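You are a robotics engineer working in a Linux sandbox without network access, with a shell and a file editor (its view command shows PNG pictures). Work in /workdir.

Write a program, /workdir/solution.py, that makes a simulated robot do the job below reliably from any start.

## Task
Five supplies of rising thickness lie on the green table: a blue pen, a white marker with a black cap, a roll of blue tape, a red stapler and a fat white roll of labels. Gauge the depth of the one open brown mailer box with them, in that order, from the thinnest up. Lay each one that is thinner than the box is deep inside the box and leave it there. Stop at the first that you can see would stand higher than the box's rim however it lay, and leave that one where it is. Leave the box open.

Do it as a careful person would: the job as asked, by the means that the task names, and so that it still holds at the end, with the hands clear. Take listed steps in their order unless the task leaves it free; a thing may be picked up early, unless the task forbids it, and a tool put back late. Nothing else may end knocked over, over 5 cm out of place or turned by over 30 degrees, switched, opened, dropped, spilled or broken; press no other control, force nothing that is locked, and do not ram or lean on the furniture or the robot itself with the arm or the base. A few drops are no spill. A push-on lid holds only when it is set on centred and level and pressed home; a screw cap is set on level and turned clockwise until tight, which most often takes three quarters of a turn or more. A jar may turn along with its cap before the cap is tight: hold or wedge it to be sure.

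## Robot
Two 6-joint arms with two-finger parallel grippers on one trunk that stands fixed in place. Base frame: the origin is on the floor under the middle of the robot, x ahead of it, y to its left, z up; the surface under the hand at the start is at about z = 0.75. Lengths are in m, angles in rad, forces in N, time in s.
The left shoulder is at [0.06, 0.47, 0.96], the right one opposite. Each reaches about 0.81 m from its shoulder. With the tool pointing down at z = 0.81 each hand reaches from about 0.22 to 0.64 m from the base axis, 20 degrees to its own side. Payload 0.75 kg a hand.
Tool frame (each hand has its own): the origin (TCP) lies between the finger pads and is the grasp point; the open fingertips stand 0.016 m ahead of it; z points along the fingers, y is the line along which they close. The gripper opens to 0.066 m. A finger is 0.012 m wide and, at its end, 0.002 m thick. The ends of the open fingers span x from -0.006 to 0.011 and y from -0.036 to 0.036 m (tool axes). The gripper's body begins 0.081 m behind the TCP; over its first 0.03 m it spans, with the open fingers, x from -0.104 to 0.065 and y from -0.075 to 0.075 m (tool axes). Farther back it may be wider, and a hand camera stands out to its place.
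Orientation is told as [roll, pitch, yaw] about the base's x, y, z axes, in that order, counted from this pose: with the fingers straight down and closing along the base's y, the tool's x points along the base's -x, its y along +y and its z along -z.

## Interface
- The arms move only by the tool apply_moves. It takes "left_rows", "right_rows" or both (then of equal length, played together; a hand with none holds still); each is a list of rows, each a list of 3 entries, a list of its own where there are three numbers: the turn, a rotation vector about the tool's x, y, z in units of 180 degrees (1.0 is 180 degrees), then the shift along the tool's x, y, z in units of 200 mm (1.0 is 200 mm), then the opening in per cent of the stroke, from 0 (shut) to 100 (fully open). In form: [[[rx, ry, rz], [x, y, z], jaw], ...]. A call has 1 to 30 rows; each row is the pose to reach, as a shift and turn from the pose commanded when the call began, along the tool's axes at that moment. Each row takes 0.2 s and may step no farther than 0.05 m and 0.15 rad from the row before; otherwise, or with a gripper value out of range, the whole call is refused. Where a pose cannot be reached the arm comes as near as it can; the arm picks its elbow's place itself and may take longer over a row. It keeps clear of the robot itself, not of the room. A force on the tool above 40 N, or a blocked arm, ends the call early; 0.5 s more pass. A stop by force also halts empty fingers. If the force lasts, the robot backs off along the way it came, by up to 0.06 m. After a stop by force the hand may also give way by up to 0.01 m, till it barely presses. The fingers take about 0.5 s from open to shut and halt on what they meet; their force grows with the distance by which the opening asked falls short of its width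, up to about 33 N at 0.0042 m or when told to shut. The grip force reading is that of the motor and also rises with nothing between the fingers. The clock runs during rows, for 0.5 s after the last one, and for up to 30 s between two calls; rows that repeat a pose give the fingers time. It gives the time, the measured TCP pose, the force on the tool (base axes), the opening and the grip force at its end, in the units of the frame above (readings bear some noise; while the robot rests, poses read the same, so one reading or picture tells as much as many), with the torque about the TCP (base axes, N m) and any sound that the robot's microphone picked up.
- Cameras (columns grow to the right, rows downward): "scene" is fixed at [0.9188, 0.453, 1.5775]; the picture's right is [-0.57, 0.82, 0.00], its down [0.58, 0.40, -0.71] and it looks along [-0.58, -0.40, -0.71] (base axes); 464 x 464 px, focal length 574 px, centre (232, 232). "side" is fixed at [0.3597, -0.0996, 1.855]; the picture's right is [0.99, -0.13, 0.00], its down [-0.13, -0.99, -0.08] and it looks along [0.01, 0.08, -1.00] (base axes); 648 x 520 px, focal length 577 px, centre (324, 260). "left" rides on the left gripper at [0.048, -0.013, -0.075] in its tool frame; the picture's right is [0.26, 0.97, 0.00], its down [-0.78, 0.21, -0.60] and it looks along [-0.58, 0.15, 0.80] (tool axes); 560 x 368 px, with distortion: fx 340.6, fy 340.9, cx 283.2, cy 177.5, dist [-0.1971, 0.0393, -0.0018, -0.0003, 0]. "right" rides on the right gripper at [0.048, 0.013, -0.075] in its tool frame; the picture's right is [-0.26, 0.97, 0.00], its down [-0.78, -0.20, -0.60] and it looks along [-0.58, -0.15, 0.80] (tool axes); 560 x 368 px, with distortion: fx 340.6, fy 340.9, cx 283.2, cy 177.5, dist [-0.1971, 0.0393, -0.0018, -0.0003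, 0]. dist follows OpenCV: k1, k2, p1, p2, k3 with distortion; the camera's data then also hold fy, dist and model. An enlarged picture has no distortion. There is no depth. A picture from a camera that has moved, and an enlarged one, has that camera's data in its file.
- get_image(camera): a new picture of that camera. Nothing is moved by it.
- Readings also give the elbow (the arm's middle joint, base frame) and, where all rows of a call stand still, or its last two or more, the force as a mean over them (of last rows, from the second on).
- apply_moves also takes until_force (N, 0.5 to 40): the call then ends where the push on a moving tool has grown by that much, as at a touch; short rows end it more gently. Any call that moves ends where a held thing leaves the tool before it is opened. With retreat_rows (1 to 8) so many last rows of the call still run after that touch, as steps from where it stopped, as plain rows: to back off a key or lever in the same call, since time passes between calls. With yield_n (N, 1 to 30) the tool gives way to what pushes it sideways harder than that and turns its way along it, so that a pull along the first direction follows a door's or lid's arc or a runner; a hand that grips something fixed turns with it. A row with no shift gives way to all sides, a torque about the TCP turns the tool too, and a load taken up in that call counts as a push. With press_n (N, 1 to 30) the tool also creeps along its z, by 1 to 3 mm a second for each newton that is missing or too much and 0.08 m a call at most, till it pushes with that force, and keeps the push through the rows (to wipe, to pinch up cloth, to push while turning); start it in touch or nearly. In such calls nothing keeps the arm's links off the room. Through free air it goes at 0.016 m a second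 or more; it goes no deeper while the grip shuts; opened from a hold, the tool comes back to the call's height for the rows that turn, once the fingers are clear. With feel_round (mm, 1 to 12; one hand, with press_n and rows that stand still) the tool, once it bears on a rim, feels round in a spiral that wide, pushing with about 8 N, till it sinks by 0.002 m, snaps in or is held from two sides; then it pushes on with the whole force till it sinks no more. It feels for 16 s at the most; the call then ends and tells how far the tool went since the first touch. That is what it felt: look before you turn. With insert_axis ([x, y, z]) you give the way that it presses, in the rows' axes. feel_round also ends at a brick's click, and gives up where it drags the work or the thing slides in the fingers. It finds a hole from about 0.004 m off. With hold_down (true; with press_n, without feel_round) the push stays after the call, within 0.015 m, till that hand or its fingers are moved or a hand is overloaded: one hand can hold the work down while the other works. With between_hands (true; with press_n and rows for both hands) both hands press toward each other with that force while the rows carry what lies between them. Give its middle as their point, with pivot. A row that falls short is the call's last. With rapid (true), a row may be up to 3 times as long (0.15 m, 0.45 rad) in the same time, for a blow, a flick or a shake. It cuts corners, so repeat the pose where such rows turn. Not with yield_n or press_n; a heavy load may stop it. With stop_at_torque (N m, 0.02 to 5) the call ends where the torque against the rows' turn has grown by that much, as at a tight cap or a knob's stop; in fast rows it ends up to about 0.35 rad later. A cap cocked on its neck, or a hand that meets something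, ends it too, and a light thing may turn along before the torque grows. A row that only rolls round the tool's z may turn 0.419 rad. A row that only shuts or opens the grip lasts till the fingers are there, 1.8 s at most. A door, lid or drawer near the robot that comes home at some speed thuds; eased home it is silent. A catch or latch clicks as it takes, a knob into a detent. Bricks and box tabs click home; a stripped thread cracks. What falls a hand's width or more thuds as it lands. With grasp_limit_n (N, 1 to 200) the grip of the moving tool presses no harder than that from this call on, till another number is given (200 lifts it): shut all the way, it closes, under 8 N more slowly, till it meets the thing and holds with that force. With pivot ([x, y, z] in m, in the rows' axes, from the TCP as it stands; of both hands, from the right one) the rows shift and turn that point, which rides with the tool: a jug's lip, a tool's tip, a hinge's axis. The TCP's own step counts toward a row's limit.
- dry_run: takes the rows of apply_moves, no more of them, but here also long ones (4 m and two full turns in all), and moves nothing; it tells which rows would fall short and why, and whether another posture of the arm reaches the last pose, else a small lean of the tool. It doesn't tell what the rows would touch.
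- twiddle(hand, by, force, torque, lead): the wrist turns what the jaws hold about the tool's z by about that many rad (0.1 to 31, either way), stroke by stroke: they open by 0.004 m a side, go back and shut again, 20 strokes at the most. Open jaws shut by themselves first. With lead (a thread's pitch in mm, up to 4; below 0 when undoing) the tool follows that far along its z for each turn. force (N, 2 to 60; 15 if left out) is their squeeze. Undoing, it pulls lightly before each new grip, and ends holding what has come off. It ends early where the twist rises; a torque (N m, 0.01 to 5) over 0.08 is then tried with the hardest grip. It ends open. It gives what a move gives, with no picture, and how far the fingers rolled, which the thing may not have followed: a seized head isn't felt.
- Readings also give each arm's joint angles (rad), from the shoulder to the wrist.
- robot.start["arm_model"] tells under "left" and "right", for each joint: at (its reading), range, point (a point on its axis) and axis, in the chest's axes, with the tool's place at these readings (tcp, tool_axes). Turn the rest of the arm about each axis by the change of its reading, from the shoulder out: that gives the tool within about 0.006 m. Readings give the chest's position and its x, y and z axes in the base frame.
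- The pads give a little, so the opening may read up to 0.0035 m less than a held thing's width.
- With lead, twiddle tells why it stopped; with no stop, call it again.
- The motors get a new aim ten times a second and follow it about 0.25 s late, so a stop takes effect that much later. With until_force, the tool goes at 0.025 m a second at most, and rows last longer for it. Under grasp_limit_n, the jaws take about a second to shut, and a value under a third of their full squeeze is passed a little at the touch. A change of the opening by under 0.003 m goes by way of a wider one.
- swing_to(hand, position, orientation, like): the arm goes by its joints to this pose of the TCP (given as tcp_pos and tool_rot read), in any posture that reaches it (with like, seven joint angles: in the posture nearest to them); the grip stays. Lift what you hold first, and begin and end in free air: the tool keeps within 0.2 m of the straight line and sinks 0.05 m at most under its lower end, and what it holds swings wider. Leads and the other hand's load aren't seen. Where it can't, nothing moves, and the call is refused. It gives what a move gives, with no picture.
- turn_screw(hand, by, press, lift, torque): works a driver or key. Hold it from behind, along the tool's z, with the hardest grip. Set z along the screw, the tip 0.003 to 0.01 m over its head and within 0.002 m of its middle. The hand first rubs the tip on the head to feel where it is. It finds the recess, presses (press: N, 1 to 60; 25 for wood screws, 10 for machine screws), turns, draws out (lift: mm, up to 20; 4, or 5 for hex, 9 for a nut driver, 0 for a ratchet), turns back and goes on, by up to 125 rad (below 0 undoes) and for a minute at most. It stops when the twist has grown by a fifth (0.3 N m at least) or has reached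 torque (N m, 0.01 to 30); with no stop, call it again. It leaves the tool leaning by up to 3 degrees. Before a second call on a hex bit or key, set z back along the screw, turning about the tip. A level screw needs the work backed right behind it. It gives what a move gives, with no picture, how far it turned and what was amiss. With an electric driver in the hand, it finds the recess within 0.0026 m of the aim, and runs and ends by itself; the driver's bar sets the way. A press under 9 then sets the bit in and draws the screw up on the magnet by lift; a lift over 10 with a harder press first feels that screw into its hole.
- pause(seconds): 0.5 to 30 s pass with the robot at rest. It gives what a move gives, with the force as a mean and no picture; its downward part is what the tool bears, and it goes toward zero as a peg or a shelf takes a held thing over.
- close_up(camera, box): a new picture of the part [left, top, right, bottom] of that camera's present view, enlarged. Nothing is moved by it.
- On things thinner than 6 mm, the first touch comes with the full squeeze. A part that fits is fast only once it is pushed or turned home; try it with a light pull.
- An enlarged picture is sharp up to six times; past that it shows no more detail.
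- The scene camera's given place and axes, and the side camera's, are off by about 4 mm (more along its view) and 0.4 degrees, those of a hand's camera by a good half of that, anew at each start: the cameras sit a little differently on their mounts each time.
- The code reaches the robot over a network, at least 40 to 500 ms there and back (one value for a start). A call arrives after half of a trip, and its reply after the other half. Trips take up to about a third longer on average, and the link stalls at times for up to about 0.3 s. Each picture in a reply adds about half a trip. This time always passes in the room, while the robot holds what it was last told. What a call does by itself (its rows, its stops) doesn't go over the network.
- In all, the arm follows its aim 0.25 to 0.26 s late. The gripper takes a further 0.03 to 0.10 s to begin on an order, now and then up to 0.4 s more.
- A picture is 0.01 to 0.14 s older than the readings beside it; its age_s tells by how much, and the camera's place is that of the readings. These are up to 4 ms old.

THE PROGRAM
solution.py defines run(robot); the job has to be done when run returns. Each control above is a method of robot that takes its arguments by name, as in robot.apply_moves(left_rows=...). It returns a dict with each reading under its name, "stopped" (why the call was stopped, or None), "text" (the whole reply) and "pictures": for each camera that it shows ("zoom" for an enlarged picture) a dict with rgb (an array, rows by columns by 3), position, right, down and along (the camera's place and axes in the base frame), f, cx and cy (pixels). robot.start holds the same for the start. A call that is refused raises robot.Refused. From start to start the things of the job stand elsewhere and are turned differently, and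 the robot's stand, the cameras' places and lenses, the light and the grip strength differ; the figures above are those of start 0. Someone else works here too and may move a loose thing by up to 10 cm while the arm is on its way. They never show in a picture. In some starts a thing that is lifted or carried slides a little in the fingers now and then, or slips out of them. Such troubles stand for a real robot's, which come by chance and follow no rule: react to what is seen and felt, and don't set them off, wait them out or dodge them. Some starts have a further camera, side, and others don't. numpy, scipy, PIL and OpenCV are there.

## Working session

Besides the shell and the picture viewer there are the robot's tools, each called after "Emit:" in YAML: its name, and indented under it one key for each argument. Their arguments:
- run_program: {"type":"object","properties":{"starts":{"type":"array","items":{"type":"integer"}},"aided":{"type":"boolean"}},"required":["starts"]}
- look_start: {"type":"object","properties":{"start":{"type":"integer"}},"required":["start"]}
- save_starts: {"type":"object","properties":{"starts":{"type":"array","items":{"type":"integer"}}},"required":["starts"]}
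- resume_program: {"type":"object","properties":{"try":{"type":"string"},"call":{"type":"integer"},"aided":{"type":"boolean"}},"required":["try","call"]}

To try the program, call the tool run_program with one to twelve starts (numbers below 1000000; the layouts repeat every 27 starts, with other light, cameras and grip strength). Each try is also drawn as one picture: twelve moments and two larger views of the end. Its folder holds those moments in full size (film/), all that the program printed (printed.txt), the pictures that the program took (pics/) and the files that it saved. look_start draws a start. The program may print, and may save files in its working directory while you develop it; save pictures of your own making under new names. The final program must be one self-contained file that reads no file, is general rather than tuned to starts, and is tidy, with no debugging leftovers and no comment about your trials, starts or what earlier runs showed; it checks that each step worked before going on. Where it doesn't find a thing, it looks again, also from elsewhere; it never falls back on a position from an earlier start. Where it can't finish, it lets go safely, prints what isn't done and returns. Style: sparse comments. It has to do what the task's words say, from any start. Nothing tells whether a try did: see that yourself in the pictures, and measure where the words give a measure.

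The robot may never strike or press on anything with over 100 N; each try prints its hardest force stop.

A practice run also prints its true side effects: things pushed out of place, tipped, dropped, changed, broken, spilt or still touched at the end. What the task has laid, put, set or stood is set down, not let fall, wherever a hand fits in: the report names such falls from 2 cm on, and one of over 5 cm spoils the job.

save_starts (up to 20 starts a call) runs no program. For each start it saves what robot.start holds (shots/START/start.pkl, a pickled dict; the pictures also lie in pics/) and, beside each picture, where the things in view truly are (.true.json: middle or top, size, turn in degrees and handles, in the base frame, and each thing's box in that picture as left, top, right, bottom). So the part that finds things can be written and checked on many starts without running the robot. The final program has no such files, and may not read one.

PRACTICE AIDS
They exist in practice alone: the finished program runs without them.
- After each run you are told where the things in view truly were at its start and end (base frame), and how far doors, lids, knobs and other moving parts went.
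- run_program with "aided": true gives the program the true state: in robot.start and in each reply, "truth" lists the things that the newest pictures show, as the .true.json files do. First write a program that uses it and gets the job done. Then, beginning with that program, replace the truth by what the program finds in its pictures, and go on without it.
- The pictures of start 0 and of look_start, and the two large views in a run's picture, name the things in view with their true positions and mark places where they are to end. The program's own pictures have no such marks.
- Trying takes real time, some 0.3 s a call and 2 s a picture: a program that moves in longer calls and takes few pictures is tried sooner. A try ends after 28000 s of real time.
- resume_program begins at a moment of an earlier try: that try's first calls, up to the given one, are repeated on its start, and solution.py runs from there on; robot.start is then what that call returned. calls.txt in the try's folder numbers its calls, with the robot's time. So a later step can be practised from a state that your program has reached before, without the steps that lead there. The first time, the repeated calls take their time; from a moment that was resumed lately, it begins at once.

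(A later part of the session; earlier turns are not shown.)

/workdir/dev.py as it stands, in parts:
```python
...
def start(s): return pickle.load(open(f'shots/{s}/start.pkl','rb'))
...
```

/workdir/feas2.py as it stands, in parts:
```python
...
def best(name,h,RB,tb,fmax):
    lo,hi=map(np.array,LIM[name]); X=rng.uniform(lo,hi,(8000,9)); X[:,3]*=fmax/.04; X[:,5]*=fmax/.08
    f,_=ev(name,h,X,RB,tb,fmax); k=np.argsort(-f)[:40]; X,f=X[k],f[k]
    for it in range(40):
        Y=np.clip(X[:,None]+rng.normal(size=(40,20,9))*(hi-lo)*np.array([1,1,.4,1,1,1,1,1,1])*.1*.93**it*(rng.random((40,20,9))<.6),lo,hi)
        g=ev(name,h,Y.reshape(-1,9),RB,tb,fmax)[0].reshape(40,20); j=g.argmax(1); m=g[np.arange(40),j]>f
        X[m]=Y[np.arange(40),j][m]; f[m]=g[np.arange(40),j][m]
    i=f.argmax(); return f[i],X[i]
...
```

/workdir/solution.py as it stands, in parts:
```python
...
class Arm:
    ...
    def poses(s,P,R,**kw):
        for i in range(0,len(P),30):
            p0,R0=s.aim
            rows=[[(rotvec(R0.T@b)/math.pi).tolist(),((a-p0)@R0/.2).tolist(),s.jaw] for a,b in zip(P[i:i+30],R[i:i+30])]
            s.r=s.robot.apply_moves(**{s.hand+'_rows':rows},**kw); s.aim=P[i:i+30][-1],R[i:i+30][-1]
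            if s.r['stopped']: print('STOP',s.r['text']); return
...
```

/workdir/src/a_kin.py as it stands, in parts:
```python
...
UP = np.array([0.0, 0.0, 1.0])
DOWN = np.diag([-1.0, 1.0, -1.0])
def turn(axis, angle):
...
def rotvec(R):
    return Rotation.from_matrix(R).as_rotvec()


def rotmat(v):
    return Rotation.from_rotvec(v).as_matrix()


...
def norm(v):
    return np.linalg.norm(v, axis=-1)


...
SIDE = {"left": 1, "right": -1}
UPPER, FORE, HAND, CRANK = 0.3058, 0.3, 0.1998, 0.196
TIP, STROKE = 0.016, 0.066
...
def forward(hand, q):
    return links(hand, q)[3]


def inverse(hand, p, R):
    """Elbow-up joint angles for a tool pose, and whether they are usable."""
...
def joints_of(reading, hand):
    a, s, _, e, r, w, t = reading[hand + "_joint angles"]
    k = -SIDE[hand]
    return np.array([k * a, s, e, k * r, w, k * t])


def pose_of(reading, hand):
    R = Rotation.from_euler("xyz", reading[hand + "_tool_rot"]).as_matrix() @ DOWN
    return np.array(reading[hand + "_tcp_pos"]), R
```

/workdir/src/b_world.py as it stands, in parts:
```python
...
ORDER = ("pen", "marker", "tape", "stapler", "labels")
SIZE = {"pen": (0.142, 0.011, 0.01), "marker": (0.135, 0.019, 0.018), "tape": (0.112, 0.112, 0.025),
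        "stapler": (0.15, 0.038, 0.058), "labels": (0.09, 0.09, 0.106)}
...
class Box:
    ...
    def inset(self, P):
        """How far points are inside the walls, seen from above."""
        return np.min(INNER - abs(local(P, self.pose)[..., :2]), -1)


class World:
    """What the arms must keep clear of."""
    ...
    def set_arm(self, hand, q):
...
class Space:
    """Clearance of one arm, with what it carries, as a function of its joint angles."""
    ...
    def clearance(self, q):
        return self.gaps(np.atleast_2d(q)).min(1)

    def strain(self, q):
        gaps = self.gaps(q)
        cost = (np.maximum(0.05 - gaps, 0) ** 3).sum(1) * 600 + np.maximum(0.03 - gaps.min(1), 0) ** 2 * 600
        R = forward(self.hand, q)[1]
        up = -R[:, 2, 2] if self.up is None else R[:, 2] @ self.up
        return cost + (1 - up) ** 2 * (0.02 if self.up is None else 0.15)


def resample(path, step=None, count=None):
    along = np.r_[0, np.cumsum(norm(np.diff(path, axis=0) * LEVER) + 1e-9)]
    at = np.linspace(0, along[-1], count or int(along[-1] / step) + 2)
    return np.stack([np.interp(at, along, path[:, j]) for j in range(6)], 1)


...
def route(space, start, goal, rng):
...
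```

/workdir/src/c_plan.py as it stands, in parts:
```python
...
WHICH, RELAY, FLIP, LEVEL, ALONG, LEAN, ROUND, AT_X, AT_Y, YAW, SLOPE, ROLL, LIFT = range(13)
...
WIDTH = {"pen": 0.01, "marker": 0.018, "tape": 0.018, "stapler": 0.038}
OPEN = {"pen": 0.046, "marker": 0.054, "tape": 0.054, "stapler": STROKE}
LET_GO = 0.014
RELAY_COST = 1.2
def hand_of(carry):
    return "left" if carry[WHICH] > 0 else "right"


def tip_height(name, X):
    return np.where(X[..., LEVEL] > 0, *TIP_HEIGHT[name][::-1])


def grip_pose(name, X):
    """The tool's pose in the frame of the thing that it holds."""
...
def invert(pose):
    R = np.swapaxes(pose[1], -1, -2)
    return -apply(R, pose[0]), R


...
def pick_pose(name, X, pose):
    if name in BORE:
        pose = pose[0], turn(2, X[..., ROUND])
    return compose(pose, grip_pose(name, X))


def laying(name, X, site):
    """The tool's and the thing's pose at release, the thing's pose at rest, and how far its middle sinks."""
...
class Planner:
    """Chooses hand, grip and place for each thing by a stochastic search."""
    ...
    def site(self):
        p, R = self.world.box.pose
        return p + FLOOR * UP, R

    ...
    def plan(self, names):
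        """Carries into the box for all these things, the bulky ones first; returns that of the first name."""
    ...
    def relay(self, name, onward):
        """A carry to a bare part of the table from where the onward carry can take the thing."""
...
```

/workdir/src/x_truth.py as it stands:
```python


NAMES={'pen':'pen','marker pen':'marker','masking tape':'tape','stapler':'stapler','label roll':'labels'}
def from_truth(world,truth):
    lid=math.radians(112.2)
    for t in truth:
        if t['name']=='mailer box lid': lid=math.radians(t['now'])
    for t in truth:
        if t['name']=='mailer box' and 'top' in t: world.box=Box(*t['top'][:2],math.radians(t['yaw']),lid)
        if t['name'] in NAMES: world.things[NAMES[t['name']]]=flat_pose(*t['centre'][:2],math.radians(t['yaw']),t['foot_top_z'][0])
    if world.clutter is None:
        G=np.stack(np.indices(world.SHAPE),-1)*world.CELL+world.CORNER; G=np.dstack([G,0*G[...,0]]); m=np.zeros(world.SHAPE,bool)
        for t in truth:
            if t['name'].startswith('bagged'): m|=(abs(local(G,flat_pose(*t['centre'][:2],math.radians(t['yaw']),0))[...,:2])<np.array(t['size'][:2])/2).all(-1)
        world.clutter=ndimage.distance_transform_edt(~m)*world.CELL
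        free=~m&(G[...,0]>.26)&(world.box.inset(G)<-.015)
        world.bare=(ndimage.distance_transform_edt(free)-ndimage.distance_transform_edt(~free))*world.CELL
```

```bash
cd /workdir && sed -i 's/^LET_GO = 0.014/LET_GO = 0.018/' src/c_plan.py && cat > src/e_arm.py <<'E'


# ---------------------------------------------------------------- motion

class Trouble(Exception):
    """A step did not go as planned; the job looks again and retries."""


def lead(q, way):
    """How far each joint's aim must lie past its goal to overcome weight and friction."""
    reach = UPPER * math.sin(q[1] + CRANK) + FORE * math.sin(q[1] + q[2])
    shoulder_sag = 0.004 + 0.035 * reach
    sag = np.array([0, shoulder_sag + 0.002, 0.01, 0, 0, 0])
    return way * np.array([0.003, shoulder_sag, 0.008, 0.005, 0.005, 0.006]) - sag


class Arm:
    def __init__(self, robot, world, hand, rng):
        self.robot, self.world, self.hand, self.rng = robot, world, hand, rng
        self.jaw, self.load = STROKE, None
        self.aim = None
        self.take(robot.start)

    def take(self, reading):
        self.reading = reading
        self.q = joints_of(reading, self.hand)
        self.pose = pose_of(reading, self.hand)
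        self.width = reading[self.hand + "_gripper_width"]
        self.world.set_arm(self.hand, self.q)

    def sync(self):
        """Make the commanded pose known by commanding the measured one."""
        self.aim, self.goal, self.way, self.trim = self.pose, self.q, np.zeros(6), np.zeros(6)
        try:
            self.take(self.robot.swing_to(hand=self.hand, position=self.reading[self.hand + "_tcp_pos"],
                                          orientation=self.reading[self.hand + "_tool_rot"],
                                          like=self.reading[self.hand + "_joint angles"]))
        except self.robot.Refused as e:
            DEBUG("sync refused", e)

    def send(self, poses):
        """Play absolute poses as rows."""
        while poses:
            p0, R0 = self.aim
            rows = []
            for p, R in poses[:30]:
                spin = rotvec(R0.T @ R)
                if norm(spin) > 2.6:
                    break
                rows.append([(spin / math.pi).tolist(), ((p - p0) @ R0 / 0.2).tolist(), 100 * self.jaw / STROKE])
            self.take(self.robot.apply_moves(**{self.hand + "_rows": rows}))
            self.aim, poses = poses[len(rows) - 1], poses[len(rows):]
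            if self.reading["stopped"]:
                reason = self.reading["stopped"]
                DEBUG("STOP", self.reading["text"])
                self.sync()
                raise Trouble(f"the {self.hand} arm was stopped: {reason}")

    def play(self, path, pace):
        """Follow a joint path; pace is the longest step of a row at each of its points."""
        aims = []
        for q in path:
            self.way = np.clip(self.way + (q - self.goal) / 0.003, -1, 1)
            self.goal = q
            aims.append(q + lead(q, self.way) + self.trim)
        aims = np.vstack([inverse(self.hand, *self.aim)[0], aims])
        fine = np.concatenate([np.linspace(a, b, 9)[1:] for a, b in zip(aims, aims[1:])])
        P, R = forward(self.hand, fine)
        P, R = np.vstack([self.aim[0], P]), np.concatenate([self.aim[1][None], R])
        pace = np.repeat(np.broadcast_to(pace, len(path)), 8)
        rows = np.cumsum(np.maximum(norm(np.diff(P, axis=0)) / pace,
                                    norm(rotvec(np.swapaxes(R[:-1], 1, 2) @ R[1:])) / np.minimum(5 * pace, 0.12)))
        picks = np.searchsorted(rows, np.linspace(0, rows[-1], int(rows[-1]) + 2)[1:-1]).tolist() + [len(rows) - 1]
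        self.send([(P[k + 1], R[k + 1]) for k in picks])
        LOG.append((self.hand, self.goal, self.way, aims[-1], self.q, self.load and self.load[0], self.reading[self.hand + "_contact_force"]))

    def space(self):
        return Space(self.world, self.hand, max(self.width, self.jaw), self.load)

    def go(self, q):
        if self.aim is None:
            self.sync()
        space = self.space()
        path = route(space, self.goal, q, self.rng)
        if path is None:
            raise Trouble(f"no free path for the {self.hand} arm")
        path = resample(path, 0.003)
        room = ndimage.minimum_filter1d(space.clearance(path), 15)
        DEBUG("go", self.hand, "min room", round(room.min(), 3), "len", len(path) * 3)
        self.trim = np.zeros(6)
        self.play(path, np.clip(room * 0.7, 0.01, 0.036))

    def straight(self, p, R):
        p0, R0 = forward(self.hand, self.goal)
        spin = rotvec(R0.T @ R)
        t = np.linspace(0, 1, int(max(norm(p - p0) / 0.003, norm(spin) / 0.02)) + 2)[1:, None]
        return inverse(self.hand, p0 + t * (p - p0), R0 @ rotmat(t * spin))

    def line(self, p, R, pace=0.012):
        path, ok = self.straight(p, R)
        if not ok.all():
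            raise Trouble(f"out of the {self.hand} arm's reach")
        self.play(path, pace)

    def correct(self):
        self.trim = np.clip(self.trim + 0.7 * (self.goal - self.q), -0.02, 0.02)

    def lower(self, p, R, beyond):
        """Go down to a pose and at most this far beyond it, stopping at a touch."""
        self.line(p + 0.018 * UP, R)
        self.correct()
        self.line(p + 0.011 * UP, R)
        free = self.pose[0][2] - p[2] - 0.011
        for height in np.linspace(0.011, -beyond, round((0.011 + beyond) / 0.003) + 1)[1:]:
            self.line(p + height * UP, R)
            lag = self.pose[0][2] - p[2] - height - free
            DEBUG("   lower", round(height, 4), "err", np.round((self.pose[0] - p - height * UP) * 1000, 1), self.reading[self.hand + "_contact_force"])
            if lag > 0.0035:
                return True
        return False

    def grip(self, opening):
        self.jaw = opening
        self.send([self.aim] * 3)

    def park(self):
        side = SIDE[self.hand]
        q, _ = inverse(self.hand, np.array([0.05, 0.2 * side, 0.97]), turn(2, -side * math.pi / 2) @ DOWN)
        if abs(self.q - q).max() > 0.1:
            self.go(q)
E
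cat > src/x_job.py <<'E'

import pickle,time
LOG=[]
def DEBUG(*a): print(*a,flush=True)
class Job:
    def __init__(self, robot):
        self.robot=robot; self.rng=np.random.default_rng(0); self.world=World()
        from_truth(self.world,robot.start['truth'])
        self.arms={h:Arm(robot,self.world,h,self.rng) for h in SIDE}
        self.planner=Planner(self.world,self.rng)
    def survey(self):
        T=self.robot.get_image(camera='side')['truth']; from_truth(self.world,T)
        for t in T:
            if t['name'] in NAMES or t['name'] in('mailer box lid','stapler arm') or 'top' in t: DEBUG('     truth',t['name'],t.get('centre',t.get('top')),t.get('yaw'),t.get('tilt'),t.get('foot_top_z'),t.get('now'))
    def clear_of(self,arm,p,R,rise):
        space=arm.space(); best=None
        flat=UP-R[:,1]*R[2,1]; 
        for d in (flat,UP,flat-R[:,2],-R[:,2],flat-3*R[:,2]):
            for k in (1,.7,.4):
                target=p+d/d[2]*rise*k
                q,ok=inverse(arm.hand,np.linspace(p,target,6)[1:],np.tile(R,(5,1,1)))
                v=space.strain(q).mean()+(1-k)*2+1e3*(not ok.all())
                if best is None or v<best[0]: best=v,target
        return best[1]
    def carry(self,name,X,site):
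        hand=hand_of(X); arm=self.arms[hand]; W=self.world
        for h,a in self.arms.items():
            if h!=hand: a.park()
        arm.jaw=OPEN[name]
        p,R=pick_pose(name,X,W.things[name]); h=tip_height(name,X)
        hover=self.clear_of(arm,p,R,SIZE[name][2]-h+.025)
        arm.go(inverse(hand,hover,R)[0])
        DEBUG('hover err',np.round((arm.pose[0]-hover)*1000,1))
        self.robot.get_image(camera=hand)
        self.survey(); p,R=pick_pose(name,X,W.things[name])
        touched=arm.lower(p,R,.009 if h==0 else 0)
        arm.grip(0); DEBUG('touched',touched,'width',arm.width,arm.reading[hand+'_gripper_force'])
        self.robot.get_image(camera=hand)
        if abs(arm.width-WIDTH[name])>.007: 
            arm.grip(OPEN[name]); arm.line(hover,R); raise Trouble('missed')
        arm.load=name,invert(grip_pose(name,X))
        arm.line(self.clear_of(arm,p,R,.035),R); DEBUG('lifted',arm.width,np.round((arm.pose[0]-forward(hand,arm.goal)[0])*1000,1))
        self.robot.get_image(camera=hand)
        (p,R),pose,rest,fall=laying(name,X,site)
        DEBUG('planned rest',np.round(rest[0],3),round(math.degrees(math.atan2(rest[1][1,0],rest[1][0,0]))),'fall',round(float(fall),3),'clear',arm.space().clearance(inverse(hand,p,R)[0]))
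        hover=self.clear_of(arm,p,R,.035)
        arm.go(inverse(hand,hover,R)[0]); DEBUG('over',arm.width,np.round((arm.pose[0]-hover)*1000,1))
        touched=arm.lower(p,R,.009 if X[LIFT]<.003 else 0); DEBUG('touched',touched,arm.width)
        self.robot.get_image(camera=hand); self.survey()
        arm.grip(WIDTH[name]+LET_GO); arm.load=None; W.things[name]=rest
        arm.line(self.clear_of(arm,p,R,SIZE[name][2]-h+.012),R)
        self.robot.get_image(camera=hand)
    def run(self):
        for a in self.arms.values(): a.park()
        names=list(ORDER[:4])
        while names:
            name=names[0]
            for attempt in range(5):
                self.survey()
                if self.world.box.inset(self.world.things[name][0])>0: break
                X=self.planner.plan(names); site=self.planner.site()
                DEBUG('==',name,np.round(X,3))
                if X[RELAY]>0: X,v,site=self.planner.relay(name,X); DEBUG('relay',np.round(X,3),v)
                try: self.carry(name,X,site)
                except Trouble as e:
                    DEBUG('TROUBLE',e); a=self.arms[hand_of(X)]; a.grip(OPEN[name]); a.load=None; a.park()
            names.pop(0)
        for a in self.arms.values(): a.park()
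        self.survey()
def run(robot):
    np.set_printoptions(suppress=True,linewidth=200)
    try: Job(robot).run()
    finally: pickle.dump(LOG,open('log.pkl','wb'))
E
cat src/a_kin.py src/b_world.py src/c_plan.py src/e_arm.py src/x_truth.py src/x_job.py > solution.py; python -c "import solution"
```

```text
(no output)
```

Emit:
run_program:
  starts: [12,0]
  aided: true

```text
start 12: the program crashed; ended at 138 s after 87 calls; force stops 4, the hardest at 51 N; side effects: none; picture: runs/007_start12/film.png
truly, at the start (base frame, m): pen middle [0.268, 0.098, 0.755], turned -133.0 degrees; mailer box top [0.597, 0.003, 0.753], turned -124.0 degrees; marker pen middle [0.284, -0.059, 0.759], turned -158.0 degrees; masking tape middle [0.313, 0.33, 0.762], turned -163.0 degrees; stapler middle [0.28, -0.199, 0.766], turned 107.0 degrees; stapler arm middle [0.28, -0.198, 0.791], turned to -0.0 degrees (shut 0.0, open 9.0); dust flap middle [0.65, -0.234, 0.981], turned to 0.0 degrees (shut 0.0, open 60.0); mailer box middle [0.598, 0.002, 0.792], turned -124.0 degrees; label roll middle [0.233, -0.45, 0.803], turned -90.0 degrees; mailer box lid middle [0.77, -0.112, 0.97], turned to 112.2 degrees (shut 0.0, open 112.0); bagged grey top middle [0.579, -0.441, 0.783], turned -91.0 degrees
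truly, at the end (base frame, m): pen middle [0.486, -0.001, 0.759], turned -145.0 degrees; mailer box top [0.597, 0.003, 0.753], turned -124.0 degrees; marker pen middle [0.367, -0.344, 0.758], turned -94.0 degrees; masking tape middle [0.313, 0.33, 0.762], turned -163.0 degrees; stapler middle [0.28, -0.199, 0.766], turned 107.0 degrees; stapler arm middle [0.28, -0.198, 0.791], turned to -0.0 degrees (shut 0.0, open 9.0); label roll middle [0.233, -0.45, 0.803], turned -90.0 degrees; bagged grey top middle [0.579, -0.441, 0.783], turned -91.0 degrees; bagged light blue top middle [0.579, -0.472, 0.798], turned -88.0 degrees; bagged black top middle [0.607, -0.434, 0.764], turned -92.0 degrees; bagged rainbow top middle [0.635, -0.512, 0.815], turned -93.0 degrees; dust flap middle [0.65, -0.234, 0.981], turned to 0.0 degrees (shut 0.0, open 60.0); mailer box middle [0.598, 0.002, 0.792], turned -124.0 degrees
truly, parts that move: stapler arm turns from 0 (shut) to 9 (open) degrees: -0 at the start, -0 to -0 on the way, -0 at the end; dust flap turns from 0 (shut) to 60 (open) degrees: 0 at the start, 0 to 0 on the way, 0 at the end; mailer box lid turns from 0 (shut) to 112 (open) degrees: 112.2 at the start, 112.2 to 112.2 on the way, 112.2 at the end; dust flap turns from 0 (shut) to 60 (open) degrees: 0 at the start, 0 to 0 on the way, 0 at the end; front flap turns from 0 (shut) to 90 (open) degrees: 0 at the start, 0 to 0 on the way, 0 at the end; dust flap turns from 0 (shut) to 60 (open) degrees: 0 at the start, 0 to 0 on the way, 0 at the end
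.138, 0.005, 1.243, 0.03]
left_elbow: [0.06, 0.4877, 1.2644]
right_tcp_pos: [0.3624, -0.3032, 0.7688]
right_tool_rot: [0.049, -0.101, 1.471]
right_contact_force: [2.8, 1.9, 1.7]
right_mean force: [-7.49, -0.35, 15.06]
right_torque: [-0.08, 0.29, 0.0]
right_gripper_width: 0.0462
right_gripper_force: 0.0
right_joint angles: [0.44, 0.398, 0.0, 2.136, 0.195, 0.606, -1.197]
right_elbow: [0.2163, -0.3949, 1.2137]
right joints allow a turn about the tool's z of: [4.189, -1.745]
chest position: [-0.0, -0.0, 0.9602]
chest axes: [[1.0, 0.0, -0.0001], [0.0, 1.0, 0.0], [0.0001, 0.0, 1.0]]
stops so far: 4, the hardest at 51 N
stopped in row 1 (right hand): the force on the tool passed its limit at 50 N (the readings are from after the stop); the commanded pose is now the measured one
Traceback (most recent call last):
  File "solution.py", line 823, in run
    try: self.carry(name,X,site)
         ~~~~~~~~~~^^^^^^^^^^^^^
  File "solution.py", line 809, in carry
    arm.grip(WIDTH[name]+LET_GO); arm.load=None; W.things[name]=rest
    ~~~~~~~~^^^^^^^^^^^^^^^^^^^^
  File "solution.py", line 736, in grip
    self.send([self.aim] * 3)
    ~~~~~~~~~^^^^^^^^^^^^^^^^
  File "solution.py", line 669, in send
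    raise Trouble(f"the {self.hand} arm was stopped: {reason}")
<run_path>.Trouble: the right arm was stopped: stopped in row 1 (right hand): the force on the tool passed its limit at 51 N (the readings are from after the stop); the commanded pose is now the measured one

During handling of the above exception, another exception occurred:

Traceback (most recent call last):
  File "solution.py", line 831, in run
    try: Job(robot).run()
         ~~~~~~~~~~~~~~^^
  File "solution.py", line 825, in run
    DEBUG('TROUBLE',e); a=self.arms[hand_of(X)]; a.grip(OPEN[name]); a.load=None; a.park()
                                                 ~~~~~~^^^^^^^^^^^^
  File "solution.py", line 736, in grip
    self.send([self.aim] * 3)
    ~~~~~~~~~^^^^^^^^^^^^^^^^
  File "solution.py", line 669, in send
    raise Trouble(f"the {self.hand} arm was stopped: {reason}")
<run_path>.Trouble: the right arm was stopped: stopped in row 1 (right hand): the force on the tool passed its limit at 50 N (the readings are from after the stop); the commanded pose is now the measured one

start 0: the program ran to its end; ended at 443 s after 261 calls; force stops 3, the hardest at 40 N; side effects: none; picture: runs/007_start0/film.png
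truly, at the start (base frame, m): pen middle [0.272, 0.148, 0.755], turned -168.0 degrees; mailer box top [0.64, -0.015, 0.753], turned 6.0 degrees; marker pen middle [0.267, -0.092, 0.759], turned -151.0 degrees; masking tape middle [0.37, 0.331, 0.762], turned 164.0 degrees; stapler middle [0.278, -0.338, 0.766], turned -23.0 degrees; dust flap middle [0.455, 0.141, 0.981], turned to 0.0 degrees (shut 0.0, open 60.0); stapler arm middle [0.279, -0.339, 0.791], turned to -0.0 degrees (shut 0.0, open 9.0); mailer box lid middle [0.617, 0.191, 0.97], turned to 112.2 degrees (shut 0.0, open 112.0); front flap middle [0.61, 0.259, 1.148], turned to 90.0 degrees (shut 0.0, open 90.0); label roll middle [0.243, -0.45, 0.803], turned -90.0 degrees; mailer box middle [0.64, -0.014, 0.792], turned 6.0 degrees; bagged grey top middle [0.579, -0.441, 0.783], turned -91.0 degrees; bagged light blue top middle [0.579, -0.472, 0.798], turned -88.0 degrees; bagged black top middle [0.607, -0.434, 0.764], turned -92.0 degrees
truly, at the end (base frame, m): pen middle [0.335, -0.161, 0.756], turned 114.0 degrees; marker pen middle [0.645, -0.076, 0.763], turned 54.0 degrees; masking tape middle [0.553, 0.042, 0.765], turned -122.0 degrees; stapler middle [0.601, -0.045, 0.769], turned -127.0 degrees; label roll middle [0.243, -0.45, 0.803], turned -90.0 degrees; dust flap middle [0.454, 0.142, 0.981], turned to 0.6 degrees (shut 0.0, open 60.0)
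truly, parts that move: dust flap turns from 0 (shut) to 60 (open) degrees: 0 at the start, 0 to 0.6 on the way, 0.6 at the end; stapler arm turns from 0 (shut) to 9 (open) degrees: -0 at the start, -0 to 4.3 on the way, -0 at the end; mailer box lid turns from 0 (shut) to 112 (open) degrees: 112.2 at the start, 112.2 to 112.7 on the way, 112.7 at the end; front flap turns from 0 (shut) to 90 (open) degrees: 90 at the start, 0 to 90 on the way, 0 at the end; dust flap turns from 0 (shut) to 60 (open) degrees: 0 at the start, 0 to 0.3 on the way, 0.3 at the end; dust flap turns from 0 (shut) to 60 (open) degrees: 0 at the start, 0 to 0 on the way, 0 at the end; front flap turns from 0 (shut) to 90 (open) degrees: 0 at the start, 0 to 0 on the way, 0 at the end; front flap turns from 0 (shut) to 90 (open) degrees: 90 at the start, 90 to 90 on the way, 90 at the end
037 len 768
hover err [0.6 1.8 1.4]
     truth pen [0.335, -0.161, 0.756] 114.0 90 [0.75, 0.762] None
     truth mailer box [0.64, -0.015, 0.753] 6.0 None None None
     truth marker pen [0.645, -0.076, 0.763] 54.0 36 [0.749, 0.776] None
     truth masking tape [0.553, 0.042, 0.765] -122.0 0 [0.753, 0.778] None
     truth stapler [0.313, -0.29, 0.766] -4.0 0 [0.75, 0.782] None
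     truth stapler arm [0.315, -0.29, 0.791] None None None -0.0
     truth label roll [0.243, -0.45, 0.803] -90.0 0 [0.75, 0.856] None
   lower 0.0082 err [-0.5  1.1  0.2] [1.7, -0.4, 5.0]
   lower 0.0055 err [-0.7  0.9  0.2] [4.0, 0.7, 4.7]
   lower 0.0027 err [-0.8  0.8  0.2] [2.1, -0.2, 5.1]
   lower 0.0 err [-0.8  0.7  0.1] [3.0, 0.6, 4.8]
touched False width 0.032 33.2
lifted 0.032 [-1.   0.  -1.2]
planned rest [ 0.604 -0.049  0.753] -127 fall 0.006 clear [0.01023104]
go right min room 0.04 len 654
over 0.032 [-2.7 -2.5 -7.6]
   lower 0.0081 err [-0.8  1.  -2.4] [3.9, 2.3, 3.1]
   lower 0.0053 err [-1.8  1.1 -2.4] [-4.2, -2.9, 2.9]
   lower 0.0024 err [-2.2  0.6 -3.6] [-3.2, -2.2, 2.8]
   lower -0.0004 err [-2.   1.1 -1.7] [-4.3, -3.4, 4.0]
   lower -0.0033 err [-1.3  1.4  0.7] [5.7, 4.2, 4.2]
touched True 0.032
     truth pen [0.335, -0.161, 0.756] 114.0 90 [0.75, 0.762] None
     truth marker pen [0.645, -0.076, 0.763] 54.0 36 [0.749, 0.776] None
     truth masking tape [0.553, 0.042, 0.765] -122.0 0 [0.753, 0.778] None
     truth stapler [0.6, -0.045, 0.774] -128.0 5 [0.752, 0.796] None
     truth stapler arm [0.597, -0.046, 0.799] None None None -0.0
     truth mailer box lid [0.617, 0.192, 0.97] None None None 112.6
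     truth mailer box lid [1.021, 0.066, 0.832] None None None -0.0
     truth pen [0.335, -0.161, 0.756] 114.0 90 [0.75, 0.762] None
     truth marker pen [0.645, -0.076, 0.763] 54.0 36 [0.749, 0.776] None
     truth masking tape [0.553, 0.042, 0.765] -122.0 0 [0.753, 0.778] None
     truth stapler [0.601, -0.045, 0.769] -127.0 0 [0.753, 0.785] None
     truth stapler arm [0.6, -0.046, 0.794] None None None -0.0
     truth mailer box lid [0.617, 0.192, 0.97] None None None 112.7
go right min room 0.025 len 954
     truth pen [0.335, -0.161, 0.756] 114.0 90 [0.75, 0.762] None
     truth marker pen [0.645, -0.076, 0.763] 54.0 36 [0.749, 0.776] None
     truth masking tape [0.553, 0.042, 0.765] -122.0 0 [0.753, 0.778] None
     truth stapler [0.601, -0.045, 0.769] -127.0 0 [0.753, 0.785] None
     truth label roll [0.243, -0.45, 0.803] -90.0 0 [0.75, 0.856] None
```

```bash
cd /workdir && grep -v -E "^(left_|right_|chest|t:|stops|.*joints allow)" runs/007_start12/printed.txt | grep -v -E "truth (label|masking|stapler|mailer)" | cut -c1-200 | head -150
```

```text
go left min room 0.083 len 510
go right min room 0.083 len 525
     truth pen [0.268, 0.098, 0.755] -133.0 0 [0.75, 0.76] None
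     truth marker pen [0.284, -0.059, 0.759] -158.0 0 [0.75, 0.768] None
== pen [-0.171 -0.071  0.082  0.    -0.045  0.39   0.     0.059 -0.06  -0.25   0.104 -0.49  -0.015]
go right min room 0.039 len 792
hover err [-1.7 -1.1 -2.5]
     truth pen [0.268, 0.098, 0.755] -133.0 0 [0.75, 0.76] None
     truth marker pen [0.284, -0.059, 0.759] -158.0 0 [0.75, 0.768] None
   lower 0.0081 err [ 1.  -3.  -3.5] [-1.5, -4.5, 4.7]
   lower 0.0053 err [ 1.1 -3.1 -3.8] [-9.6, -26.3, 6.7]
   lower 0.0024 err [ 1.2 -2.9 -1. ] [-10.1, -29.0, 10.2]
touched True width 0.0088 30.3
lifted 0.0088 [ 1.8 -0.4  0.6]
planned rest [ 0.485 -0.001  0.753] -141 fall 0.006 clear [0.00843523]
go right min room 0.025 len 402
over 0.0088 [-1.9 -1.  -5.9]
   lower 0.0081 err [ 0.8  0.6 -1.3] [-16.9, -13.1, 5.2]
   lower 0.0053 err [ 0.7 -0.1 -0.4] [-20.5, -16.6, 5.3]
touched True 0.0088
     truth pen [0.485, -0.001, 0.772] -145.0 70 [0.758, 0.785] None
     truth marker pen [0.284, -0.059, 0.759] -158.0 0 [0.75, 0.768] None
     truth pen [0.486, -0.001, 0.759] -145.0 72 [0.752, 0.766] None
     truth marker pen [0.284, -0.059, 0.759] -158.0 0 [0.75, 0.768] None
     truth pen [0.486, -0.001, 0.759] -145.0 72 [0.752, 0.766] None
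     truth marker pen [0.284, -0.059, 0.759] -158.0 0 [0.75, 0.768] None
== marker [-0.581 -0.445  0.181  0.    -0.04   0.496  0.     0.067  0.051 -0.447  0.165  0.123 -0.003]
go right min room 0.025 len 639
hover err [ 0.1  0.8 -2.9]
     truth pen [0.486, -0.001, 0.759] -145.0 72 [0.752, 0.766] None
     truth marker pen [0.284, -0.059, 0.759] -158.0 0 [0.75, 0.768] None
   lower 0.0081 err [0.6 0.6 0.5] [-1.1, 3.5, 5.4]
   lower 0.0053 err [ 0.5 -0.2 -0.4] [-1.4, -1.0, 5.4]
   lower 0.0024 err [ 0.4 -0.7 -0.8] [-2.0, -2.5, 4.9]
   lower -0.0004 err [ 0.6 -0.5  1.7] [-3.7, -5.3, 9.7]
   lower -0.0033 err [ 0.7 -0.4  4.5] [-8.6, -13.8, 15.8]
STOP t: 67.7
stopped in row 1 (right hand): the force on the tool passed its limit at 40 N (the readings are from after the stop); the commanded pose is now the measured one
TROUBLE the right arm was stopped: stopped in row 1 (right hand): the force on the tool passed its limit at 40 N (the readings are from after the stop); the commanded pose is now the measured one
go right min room 0.005 len 594
     truth pen [0.486, -0.001, 0.759] -145.0 72 [0.752, 0.766] None
     truth marker pen [0.287, -0.07, 0.759] -162.0 18 [0.747, 0.77] None
== marker [-0.581 -0.445  0.181  0.    -0.04   0.343  0.     0.056  0.049  0.19   0.204  0.693 -0.001]
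go right min room 0.037 len 528
hover err [0.7 1.8 0.4]
     truth pen [0.486, -0.001, 0.759] -145.0 72 [0.752, 0.766] None
     truth marker pen [0.287, -0.07, 0.759] -162.0 18 [0.747, 0.77] None
   lower 0.0081 err [1.1 0.1 0.6] [1.4, 2.1, 5.8]
   lower 0.0053 err [1.  0.  0.1] [2.1, 0.3, 5.6]
   lower 0.0024 err [1.2 0.2 1.4] [-0.8, 1.0, 10.1]
   lower -0.0004 err [1.2 0.2 4.2] [-3.3, -4.6, 13.4]
   lower -0.0033 err [1.2 0.4 7.1] [-4.2, -6.4, 17.3]
STOP t: 91.5
stopped in row 1 (right hand): the force on the tool passed its limit at 40 N (the readings are from after the stop); the commanded pose is now the measured one
TROUBLE the right arm was stopped: stopped in row 1 (right hand): the force on the tool passed its limit at 40 N (the readings are from after the stop); the commanded pose is now the measured one
go right min room 0.005 len 579
     truth pen [0.486, -0.001, 0.759] -145.0 72 [0.752, 0.766] None
     truth marker pen [0.287, -0.075, 0.758] -168.0 54 [0.744, 0.772] None
== marker [-0.37   0.418  0.142  0.    -0.002  0.714  0.     0.065  0.05  -0.389  0.062  0.21  -0.024]
relay [-0.062  0.     0.255  0.    -0.034  0.106  0.     0.016 -0.313 -1.648  0.     0.     0.   ] 0.419752289909911
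go right min room 0.037 len 567
hover err [0.1 0.2 0.3]
     truth pen [0.486, -0.001, 0.759] -145.0 72 [0.752, 0.766] None
     truth marker pen [0.287, -0.075, 0.758] -168.0 54 [0.744, 0.772] None
   lower 0.0081 err [ 1.1 -1.6  0.6] [-0.6, 0.0, 5.0]
   lower 0.0053 err [ 1.  -1.1  0.4] [1.1, 1.1, 5.0]
   lower 0.0024 err [ 1.1 -0.8  3.1] [-0.8, -2.1, 13.2]
   lower -0.0004 err [ 1.2 -0.5  5.6] [-0.1, -1.2, 17.3]
touched True width 0.0157 29.8
lifted 0.0153 [-2.6 -0.2  0.9]
planned rest [ 0.374 -0.34   0.75 ] -94 fall 0.0 clear [0.00487784]
go right min room 0.024 len 534
over 0.0157 [0.3 1.  0.6]
   lower 0.0081 err [-0.4  0.2  0.3] [-2.5, -0.9, 5.4]
   lower 0.0053 err [-0.1  0.5  0.8] [-2.4, -0.1, 7.5]
   lower 0.0024 err [0.3 0.8 0.8] [-3.7, -1.9, 7.3]
   lower -0.0004 err [-0.1  0.7  0.9] [-6.6, -4.1, 8.5]
   lower -0.0033 err [0.1 0.7 3.5] [-5.2, -3.3, 16.4]
   lower -0.0061 err [0.2 0.7 6.2] [-6.4, -3.4, 22.1]
touched True 0.0156
     truth pen [0.486, -0.001, 0.759] -145.0 72 [0.752, 0.766] None
     truth marker pen [0.371, -0.344, 0.759] -98.0 52 [0.744, 0.773] None
STOP t: 135.1
stopped in row 1 (right hand): the force on the tool passed its limit at 51 N (the readings are from after the stop); the commanded pose is now the measured one
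TROUBLE the right arm was stopped: stopped in row 1 (right hand): the force on the tool passed its limit at 51 N (the readings are from after the stop); the commanded pose is now the measured one
STOP t: 137.1
stopped in row 1 (right hand): the force on the tool passed its limit at 50 N (the readings are from after the stop); the commanded pose is now the measured one
Traceback (most recent call last):
  File "solution.py", line 823, in run
    try: self.carry(name,X,site)
         ~~~~~~~~~~^^^^^^^^^^^^^
  File "solution.py", line 809, in carry
    arm.grip(WIDTH[name]+LET_GO); arm.load=None; W.things[name]=rest
    ~~~~~~~~^^^^^^^^^^^^^^^^^^^^
  File "solution.py", line 736, in grip
    self.send([self.aim] * 3)
    ~~~~~~~~~^^^^^^^^^^^^^^^^
  File "solution.py", line 669, in send
    raise Trouble(f"the {self.hand} arm was stopped: {reason}")
<run_path>.Trouble: the right arm was stopped: stopped in row 1 (right hand): the force on the tool passed its limit at 51 N (the readings are from after the stop); the commanded pose is now the measu

During handling of the above exception, another exception occurred:

Traceback (most recent call last):
  File "solution.py", line 831, in run
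    try: Job(robot).run()
         ~~~~~~~~~~~~~~^^
  File "solution.py", line 825, in run
    DEBUG('TROUBLE',e); a=self.arms[hand_of(X)]; a.grip(OPEN[name]); a.load=None; a.park()
                                                 ~~~~~~^^^^^^^^^^^^
  File "solution.py", line 736, in grip
    self.send([self.aim] * 3)
    ~~~~~~~~~^^^^^^^^^^^^^^^^
  File "solution.py", line 669, in send
    raise Trouble(f"the {self.hand} arm was stopped: {reason}")
<run_path>.Trouble: the right arm was stopped: stopped in row 1 (right hand): the force on the tool passed its limit at 50 N (the readings are from after the stop); the commanded pose is now the measu
```

```bash
cd /workdir && grep -v -E "^(left_|right_|chest|t:|stops|.*joints allow)" runs/007_start0/printed.txt | grep -v -E "truth (label|stapler|mailer|masking|marker)" | cut -c1-200 | head -210
```

```text
go left min room 0.009 len 537
go right min room 0.088 len 579
     truth pen [0.272, 0.148, 0.755] -168.0 0 [0.75, 0.76] None
== pen [-0.236  0.68  -0.665  0.    -0.024 -0.245  0.    -0.099 -0.083  2.06   0.197 -0.129 -0.004]
relay [ 0.78   0.     0.585  0.    -0.    -0.014  0.    -0.034  0.078  1.621  0.     0.     0.   ] 0.00010603271870855966
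go left min room 0.04 len 495
hover err [ 0.8 -2.2  2.6]
     truth pen [0.272, 0.148, 0.755] -168.0 0 [0.75, 0.76] None
   lower 0.0081 err [ 0.7 -0.4  0.3] [1.4, -1.3, 5.5]
   lower 0.0053 err [ 0.7 -0.3  0.6] [2.3, -2.3, 6.1]
   lower 0.0024 err [ 0.5  0.4 -0.6] [-0.1, 0.5, 6.0]
   lower -0.0004 err [0.3 0.1 0.7] [0.0, 1.4, 10.6]
   lower -0.0033 err [ 0.5 -0.2  3.4] [0.5, 1.0, 17.4]
   lower -0.0061 err [ 0.6 -0.4  6.1] [-1.9, 4.1, 23.3]
touched True width 0.0088 33.2
lifted 0.0088 [-0.6 -0.1 -2.1]
planned rest [0.326 0.079 0.75 ] 93 fall 0.0 clear [0.005]
go left min room 0.029 len 294
over 0.0088 [-0.5 -1.3  0.2]
   lower 0.0081 err [-0.5 -0.1 -0.4] [0.9, -2.3, 5.9]
   lower 0.0053 err [-0.2 -0.3 -0.2] [2.2, -3.7, 4.8]
   lower 0.0024 err [-0.2 -0.1 -0.3] [1.7, -3.0, 6.1]
   lower -0.0004 err [ 0.  -0.1  1.4] [-1.1, 0.5, 7.5]
   lower -0.0033 err [-0.2 -0.2  3.5] [-2.2, 3.3, 13.5]
touched True 0.0088
     truth pen [0.33, 0.089, 0.755] 91.0 3 [0.75, 0.76] None
     truth pen [0.33, 0.089, 0.755] 91.0 0 [0.75, 0.76] None
== pen [-0.236  0.68  -0.665  0.    -0.024 -0.245  0.    -0.099 -0.083  2.06   0.197 -0.129 -0.004]
relay [ 0.804  0.     0.844  0.     0.007  0.617  0.    -0.028 -0.123  1.935  0.     0.     0.   ] 0.16891311123581904
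go left min room 0.027 len 435
hover err [-0.4  0.8 -5.3]
     truth pen [0.33, 0.089, 0.755] 91.0 0 [0.75, 0.76] None
   lower 0.0081 err [ 0.4 -1.6  0.2] [-8.2, 8.7, 7.8]
   lower 0.0053 err [ 0.3 -1.6  0.5] [-8.8, 8.3, 7.6]
   lower 0.0024 err [ 0.4 -2.1  0.9] [-7.6, 8.3, 7.7]
   lower -0.0004 err [ 0.5 -2.6  2. ] [-6.5, 6.3, 7.3]
   lower -0.0033 err [ 0.7 -2.7  2.8] [-6.4, 8.2, 10.6]
   lower -0.0061 err [ 1.4 -3.4  5.4] [-8.5, 10.8, 12.9]
touched True width 0.0087 33.0
lifted 0.0087 [-1.3 -0.6 -2.8]
planned rest [ 0.348 -0.165  0.75 ] 111 fall 0.0 clear [0.00386743]
go left min room 0.039 len 648
over 0.0087 [-1.8  1.5 -3.1]
   lower 0.0081 err [-1.5 -2.7  3. ] [-12.4, 24.8, 8.5]
   lower 0.0053 err [-1.1 -3.1  4.7] [-10.5, 20.3, 7.6]
   lower 0.0024 err [-1.1 -2.5  3.7] [-11.7, 22.7, 8.5]
   lower -0.0004 err [-0.8 -3.4  6.1] [-9.8, 19.1, 8.7]
touched True 0.0087
     truth pen [0.349, -0.157, 0.755] 109.0 0 [0.75, 0.76] None
     truth pen [0.349, -0.157, 0.755] 109.0 0 [0.75, 0.76] None
== pen [-0.236  0.68  -0.665  0.    -0.03  -0.246  0.    -0.099 -0.082  2.053  0.202 -0.136 -0.019]
relay [-0.615  0.     0.119  0.    -0.045 -0.515  0.     0.019 -0.419 -1.266  0.     0.     0.   ] 3.350096032354446
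go left min room 0.021 len 819
go right min room 0.042 len 711
hover err [2.4 1.5 1. ]
     truth pen [0.349, -0.157, 0.755] 109.0 0 [0.75, 0.76] None
   lower 0.0081 err [2.7 1.3 1.2] [1.4, 0.6, 5.1]
   lower 0.0053 err [1.9 1.  0.8] [-1.8, -0.5, 5.9]
   lower 0.0024 err [ 1.5  0.3 -0.2] [-5.2, -3.4, 5.5]
   lower -0.0004 err [1.6 0.5 1.1] [-5.3, -2.8, 8.0]
   lower -0.0033 err [2.  0.6 3.9] [-8.8, -6.3, 13.2]
   lower -0.0061 err [2.5 0.3 6.6] [-6.4, -8.1, 20.1]
STOP t: 125.9
stopped in row 1 (right hand): the force on the tool passed its limit at 40 N (the readings are from after the stop); the commanded pose is now the measured one
TROUBLE the right arm was stopped: stopped in row 1 (right hand): the force on the tool passed its limit at 40 N (the readings are from after the stop); the commanded pose is now the measured one
go right min room 0.007 len 750
     truth pen [0.345, -0.157, 0.756] 110.0 54 [0.748, 0.764] None
== pen [-0.066 -0.291 -0.258  0.     0.031  0.234  0.    -0.098 -0.084 -1.113 -0.2    0.137 -0.008]
go right min room 0.039 len 582
hover err [ 0.7  1.6 -0.2]
     truth pen [0.345, -0.157, 0.756] 110.0 54 [0.748, 0.764] None
   lower 0.0081 err [-0.1 -1.  -0.5] [-0.9, 0.3, 5.1]
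   lower 0.0053 err [-0.3 -1.  -1.3] [0.6, -0.3, 5.1]
   lower 0.0024 err [-0.4 -1.  -0.7] [0.5, 0.9, 5.7]
   lower -0.0004 err [-0.2 -1.   1.7] [-1.0, -0.2, 11.1]
   lower -0.0033 err [ 0.  -1.   4.5] [-2.9, -2.3, 16.8]
STOP t: 155.9
stopped in row 1 (right hand): the force on the tool passed its limit at 40 N (the readings are from after the stop); the commanded pose is now the measured one
TROUBLE the right arm was stopped: stopped in row 1 (right hand): the force on the tool passed its limit at 40 N (the readings are from after the stop); the commanded pose is now the measured one
go right min room 0.005 len 615
     truth pen [0.341, -0.159, 0.756] 112.0 72 [0.749, 0.763] None
== pen [-0.876 -0.224  0.5    0.    -0.033 -0.242  0.    -0.098 -0.084  2.033  0.202 -0.141 -0.016]
go right min room 0.04 len 639
hover err [1.8 0.8 0.8]
     truth pen [0.341, -0.159, 0.756] 112.0 72 [0.749, 0.763] None
   lower 0.0081 err [-0.8 -1.8 -1.3] [1.3, 0.0, 5.9]
   lower 0.0053 err [-1.  -2.  -1.1] [0.1, -1.5, 4.7]
   lower 0.0024 err [-0.8 -1.9 -1. ] [-0.1, -1.1, 7.0]
   lower -0.0004 err [-0.5 -1.8  1.8] [-1.7, -3.5, 14.7]
   lower -0.0033 err [-0.3 -1.7  4.7] [-4.0, -7.1, 19.5]
STOP t: 185.5
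stopped in row 1 (right hand): the force on the tool passed its limit at 40 N (the readings are from after the stop); the commanded pose is now the measured one
TROUBLE the right arm was stopped: stopped in row 1 (right hand): the force on the tool passed its limit at 40 N (the readings are from after the stop); the commanded pose is now the measured one
go right min room 0.006 len 672
     truth pen [0.335, -0.161, 0.756] 114.0 90 [0.75, 0.762] None
== marker [-0.936 -0.361 -0.996  0.     0.024 -0.497  0.    -0.037 -0.06   0.656 -0.245 -0.576 -0.025]
go right min room 0.039 len 723
hover err [0.6 1.3 0.3]
     truth pen [0.335, -0.161, 0.756] 114.0 90 [0.75, 0.762] None
   lower 0.0081 err [1.1 0.9 0.1] [1.7, 3.5, 4.1]
   lower 0.0053 err [0.7 0.5 0.6] [-0.7, -0.6, 4.5]
   lower 0.0024 err [0.3 0.1 1. ] [-2.7, -4.1, 6.4]
   lower -0.0004 err [0.4 0.2 3.7] [-5.9, -9.3, 10.5]
touched True width 0.0166 33.3
lifted 0.0167 [-0.3 -1.4 -0.8]
planned rest [ 0.642 -0.085  0.753] 51 fall 0.014 clear [0.00964539]
go right min room 0.032 len 621
over 0.0165 [ 0.3 -0.5 -3.4]
   lower 0.0081 err [ 0.7 -0.2  0.3] [-13.8, -12.2, 7.1]
   lower 0.0053 err [ 0.7 -0.5 -0.5] [-17.3, -15.6, 9.3]
   lower 0.0024 err [ 0.6 -0.5  0.2] [-17.5, -15.6, 8.2]
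   lower -0.0004 err [1.3 0.3 3.4] [-10.0, -8.5, 8.0]
   lower -0.0033 err [1.9 0.6 4.7] [-15.9, -14.8, 9.9]
   lower -0.0061 err [2.1 0.7 5.8] [-14.8, -13.0, 10.8]
touched True 0.0165
     truth pen [0.335, -0.161, 0.756] 114.0 90 [0.75, 0.762] None
     truth pen [0.335, -0.161, 0.756] 114.0 90 [0.75, 0.762] None
     truth pen [0.335, -0.161, 0.756] 114.0 90 [0.75, 0.762] None
== tape [-0.879  0.933 -0.883  0.     0.     0.326  1.18  -0.1   -0.006  3.252  0.071 -0.245 -0.005]
relay [ 0.391  0.     0.631  0.     0.     0.     1.422 -0.03   0.028  0.972  0.     0.     0.   ] 6.725145727657596e-15
go right min room 0.008 len 885
go left min room 0.039 len 645
hover err [ 0.2  1.4 -0.8]
     truth pen [0.335, -0.161, 0.756] 114.0 90 [0.75, 0.762] None
   lower 0.0082 err [-2.6  3.  -1.8] [-4.2, 1.5, 6.2]
   lower 0.0055 err [-2.1  2.9 -1.9] [-2.5, 1.2, 7.1]
   lower 0.0027 err [-2.2  2.9 -1.7] [-2.0, 1.0, 6.8]
   lower 0.0 err [-1.8  2.5 -1.6] [-3.5, 0.6, 7.1]
touched False width 0.0176 32.8
lifted 0.0176 [-0.7  2.  -3.6]
planned rest [0.369 0.001 0.75 ] 56 fall 0.0 clear [0.005]
go left min room 0.036 len 573
over 0.0176 [-0.8  4.5 -7.9]
   lower 0.0081 err [-1.1  2.7 -4.7] [-1.6, 4.5, 4.4]
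   lower 0.0053 err [-0.9  2.7 -4.8] [-2.6, 4.2, 4.4]
   lower 0.0024 err [-1.   2.3 -4. ] [-2.7, 4.8, 5.9]
   lower -0.0004 err [-0.6  1.7 -1.7] [-7.1, 11.6, 7.7]
   lower -0.0033 err [-0.2  1.   0.8] [-7.0, 11.4, 9.9]
touched True 0.0173
     truth pen [0.335, -0.161, 0.756] 114.0 90 [0.75, 0.762] None
     truth pen [0.335, -0.161, 0.756] 114.0 90 [0.75, 0.762] None
== tape [-0.879  0.933 -0.883  0.     0.     0.301  1.503 -0.1   -0.008  3.261  0.088 -0.245 -0.015]
relay [ 0.715  0.    -0.217  0.     0.    -0.466  1.085  0.024 -0.06  -0.255  0.     0.     0.   ] 0.8999533337323812
go left min room 0.028 len 480
hover err [ 1.6 -0.1 -3.8]
     truth pen [0.335, -0.161, 0.756] 114.0 90 [0.75, 0.762] None
   lower 0.0082 err [-1.7  4.  -5.5] [-8.9, 21.6, 4.9]
   lower 0.0055 err [-1.7  4.1 -5.6] [-9.7, 21.2, 4.9]
   lower 0.0027 err [-1.9  4.2 -5.5] [-9.9, 22.8, 6.2]
   lower 0.0 err [-1.7  3.6 -4.9] [-10.2, 21.8, 5.7]
touched False width 0.0179 33.1
lifted 0.0219 [-2.6  2.9 -8.1]
planned rest [ 0.396 -0.112  0.75 ] -15 fall 0.0 clear [0.005]
go left min room 0.036 len 231
STOP t: 324.0
stopped in row 1 (left hand): the held thing left the tool; the commanded pose is now the measured one
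TROUBLE the left arm was stopped: stopped in row 1 (left hand): the held thing left the tool; the commanded pose is now the measured one
go left min room 0.02 len 879
     truth pen [0.335, -0.161, 0.756] 114.0 90 [0.75, 0.762] None
== tape [-0.879 -0.933 -0.883  0.     0.     0.308  2.074 -0.1   -0.008  3.261  0.073 -0.248 -0.016]
go right min room 0.04 len 747
hover err [ 0.8 -0.  -2. ]
     truth pen [0.335, -0.161, 0.756] 114.0 90 [0.75, 0.762] None
   lower 0.0082 err [ 1.  -0.9 -1.2] [2.6, 6.1, 4.3]
   lower 0.0055 err [ 1.1 -0.8 -0.7] [1.6, 5.4, 4.6]
   lower 0.0027 err [ 1.1 -0.8 -0.9] [2.0, 4.1, 4.4]
   lower 0.0 err [ 1.  -0.7 -0.3] [2.2, 4.5, 5.2]
touched False width 0.0156 32.8
lifted 0.0156 [ 0.2 -0.4 -0.7]
planned rest [0.549 0.029 0.753] -168 fall 0.014 clear [0.01079475]
go right min room 0.022 len 471
over 0.0152 [-0.8 -1.3 -6.8]
   lower 0.0081 err [2.7 2.  5.9] [7.4, 4.9, 5.9]
   lower 0.0053 err [3.2 2.1 7.8] [4.5, 3.2, 7.4]
touched True 0.0152
     truth pen [0.335, -0.161, 0.756] 114.0 90 [0.75, 0.762] None
     truth pen [0.335, -0.161, 0.756] 114.0 90 [0.75, 0.762] None
     truth pen [0.335, -0.161, 0.756] 114.0 90 [0.75, 0.762] None
== stapler [-0.851 -0.181  0.626  0.237  0.021  0.641  0.    -0.06  -0.051 -2.288 -0.073  0.048 -0.016]
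go right min room 0.033 len 624
hover err [3.5 0.7 2.5]
     truth pen [0.335, -0.161, 0.756] 114.0 90 [0.75, 0.762] None
   lower 0.0082 err [-0.1  0.5  1. ] [0.7, -0.4, 5.4]
   lower 0.0055 err [-1.8 -0.2  0.8] [-2.1, -2.1, 7.2]
   lower 0.0027 err [-2.1 -0.3  1.5] [-1.3, -3.5, 9.2]
   lower 0.0 err [-2.2 -0.4  1.9] [-1.0, -1.7, 10.3]
touched False width 0.0001 25.6
TROUBLE missed
go right min room 0.037 len 885
     truth pen [0.335, -0.161, 0.756] 114.0 90 [0.75, 0.762] None
== stapler [-0.851 -0.181  0.626  0.237 -0.002  0.459  0.    -0.062 -0.05  -2.332  0.073  0.048 -0.022]
go right min room 0.037 len 768
hover err [0.6 1.8 1.4]
     truth pen [0.335, -0.161, 0.756] 114.0 90 [0.75, 0.762] None
   lower 0.0082 err [-0.5  1.1  0.2] [1.7, -0.4, 5.0]
   lower 0.0055 err [-0.7  0.9  0.2] [4.0, 0.7, 4.7]
   lower 0.0027 err [-0.8  0.8  0.2] [2.1, -0.2, 5.1]
   lower 0.0 err [-0.8  0.7  0.1] [3.0, 0.6, 4.8]
touched False width 0.032 33.2
lifted 0.032 [-1.   0.  -1.2]
planned rest [ 0.604 -0.049  0.753] -127 fall 0.006 clear [0.01023104]
go right min room 0.04 len 654
over 0.032 [-2.7 -2.5 -7.6]
   lower 0.0081 err [-0.8  1.  -2.4] [3.9, 2.3, 3.1]
   lower 0.0053 err [-1.8  1.1 -2.4] [-4.2, -2.9, 2.9]
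   lower 0.0024 err [-2.2  0.6 -3.6] [-3.2, -2.2, 2.8]
   lower -0.0004 err [-2.   1.1 -1.7] [-4.3, -3.4, 4.0]
   lower -0.0033 err [-1.3  1.4  0.7] [5.7, 4.2, 4.2]
touched True 0.032
     truth pen [0.335, -0.161, 0.756] 114.0 90 [0.75, 0.762] None
```

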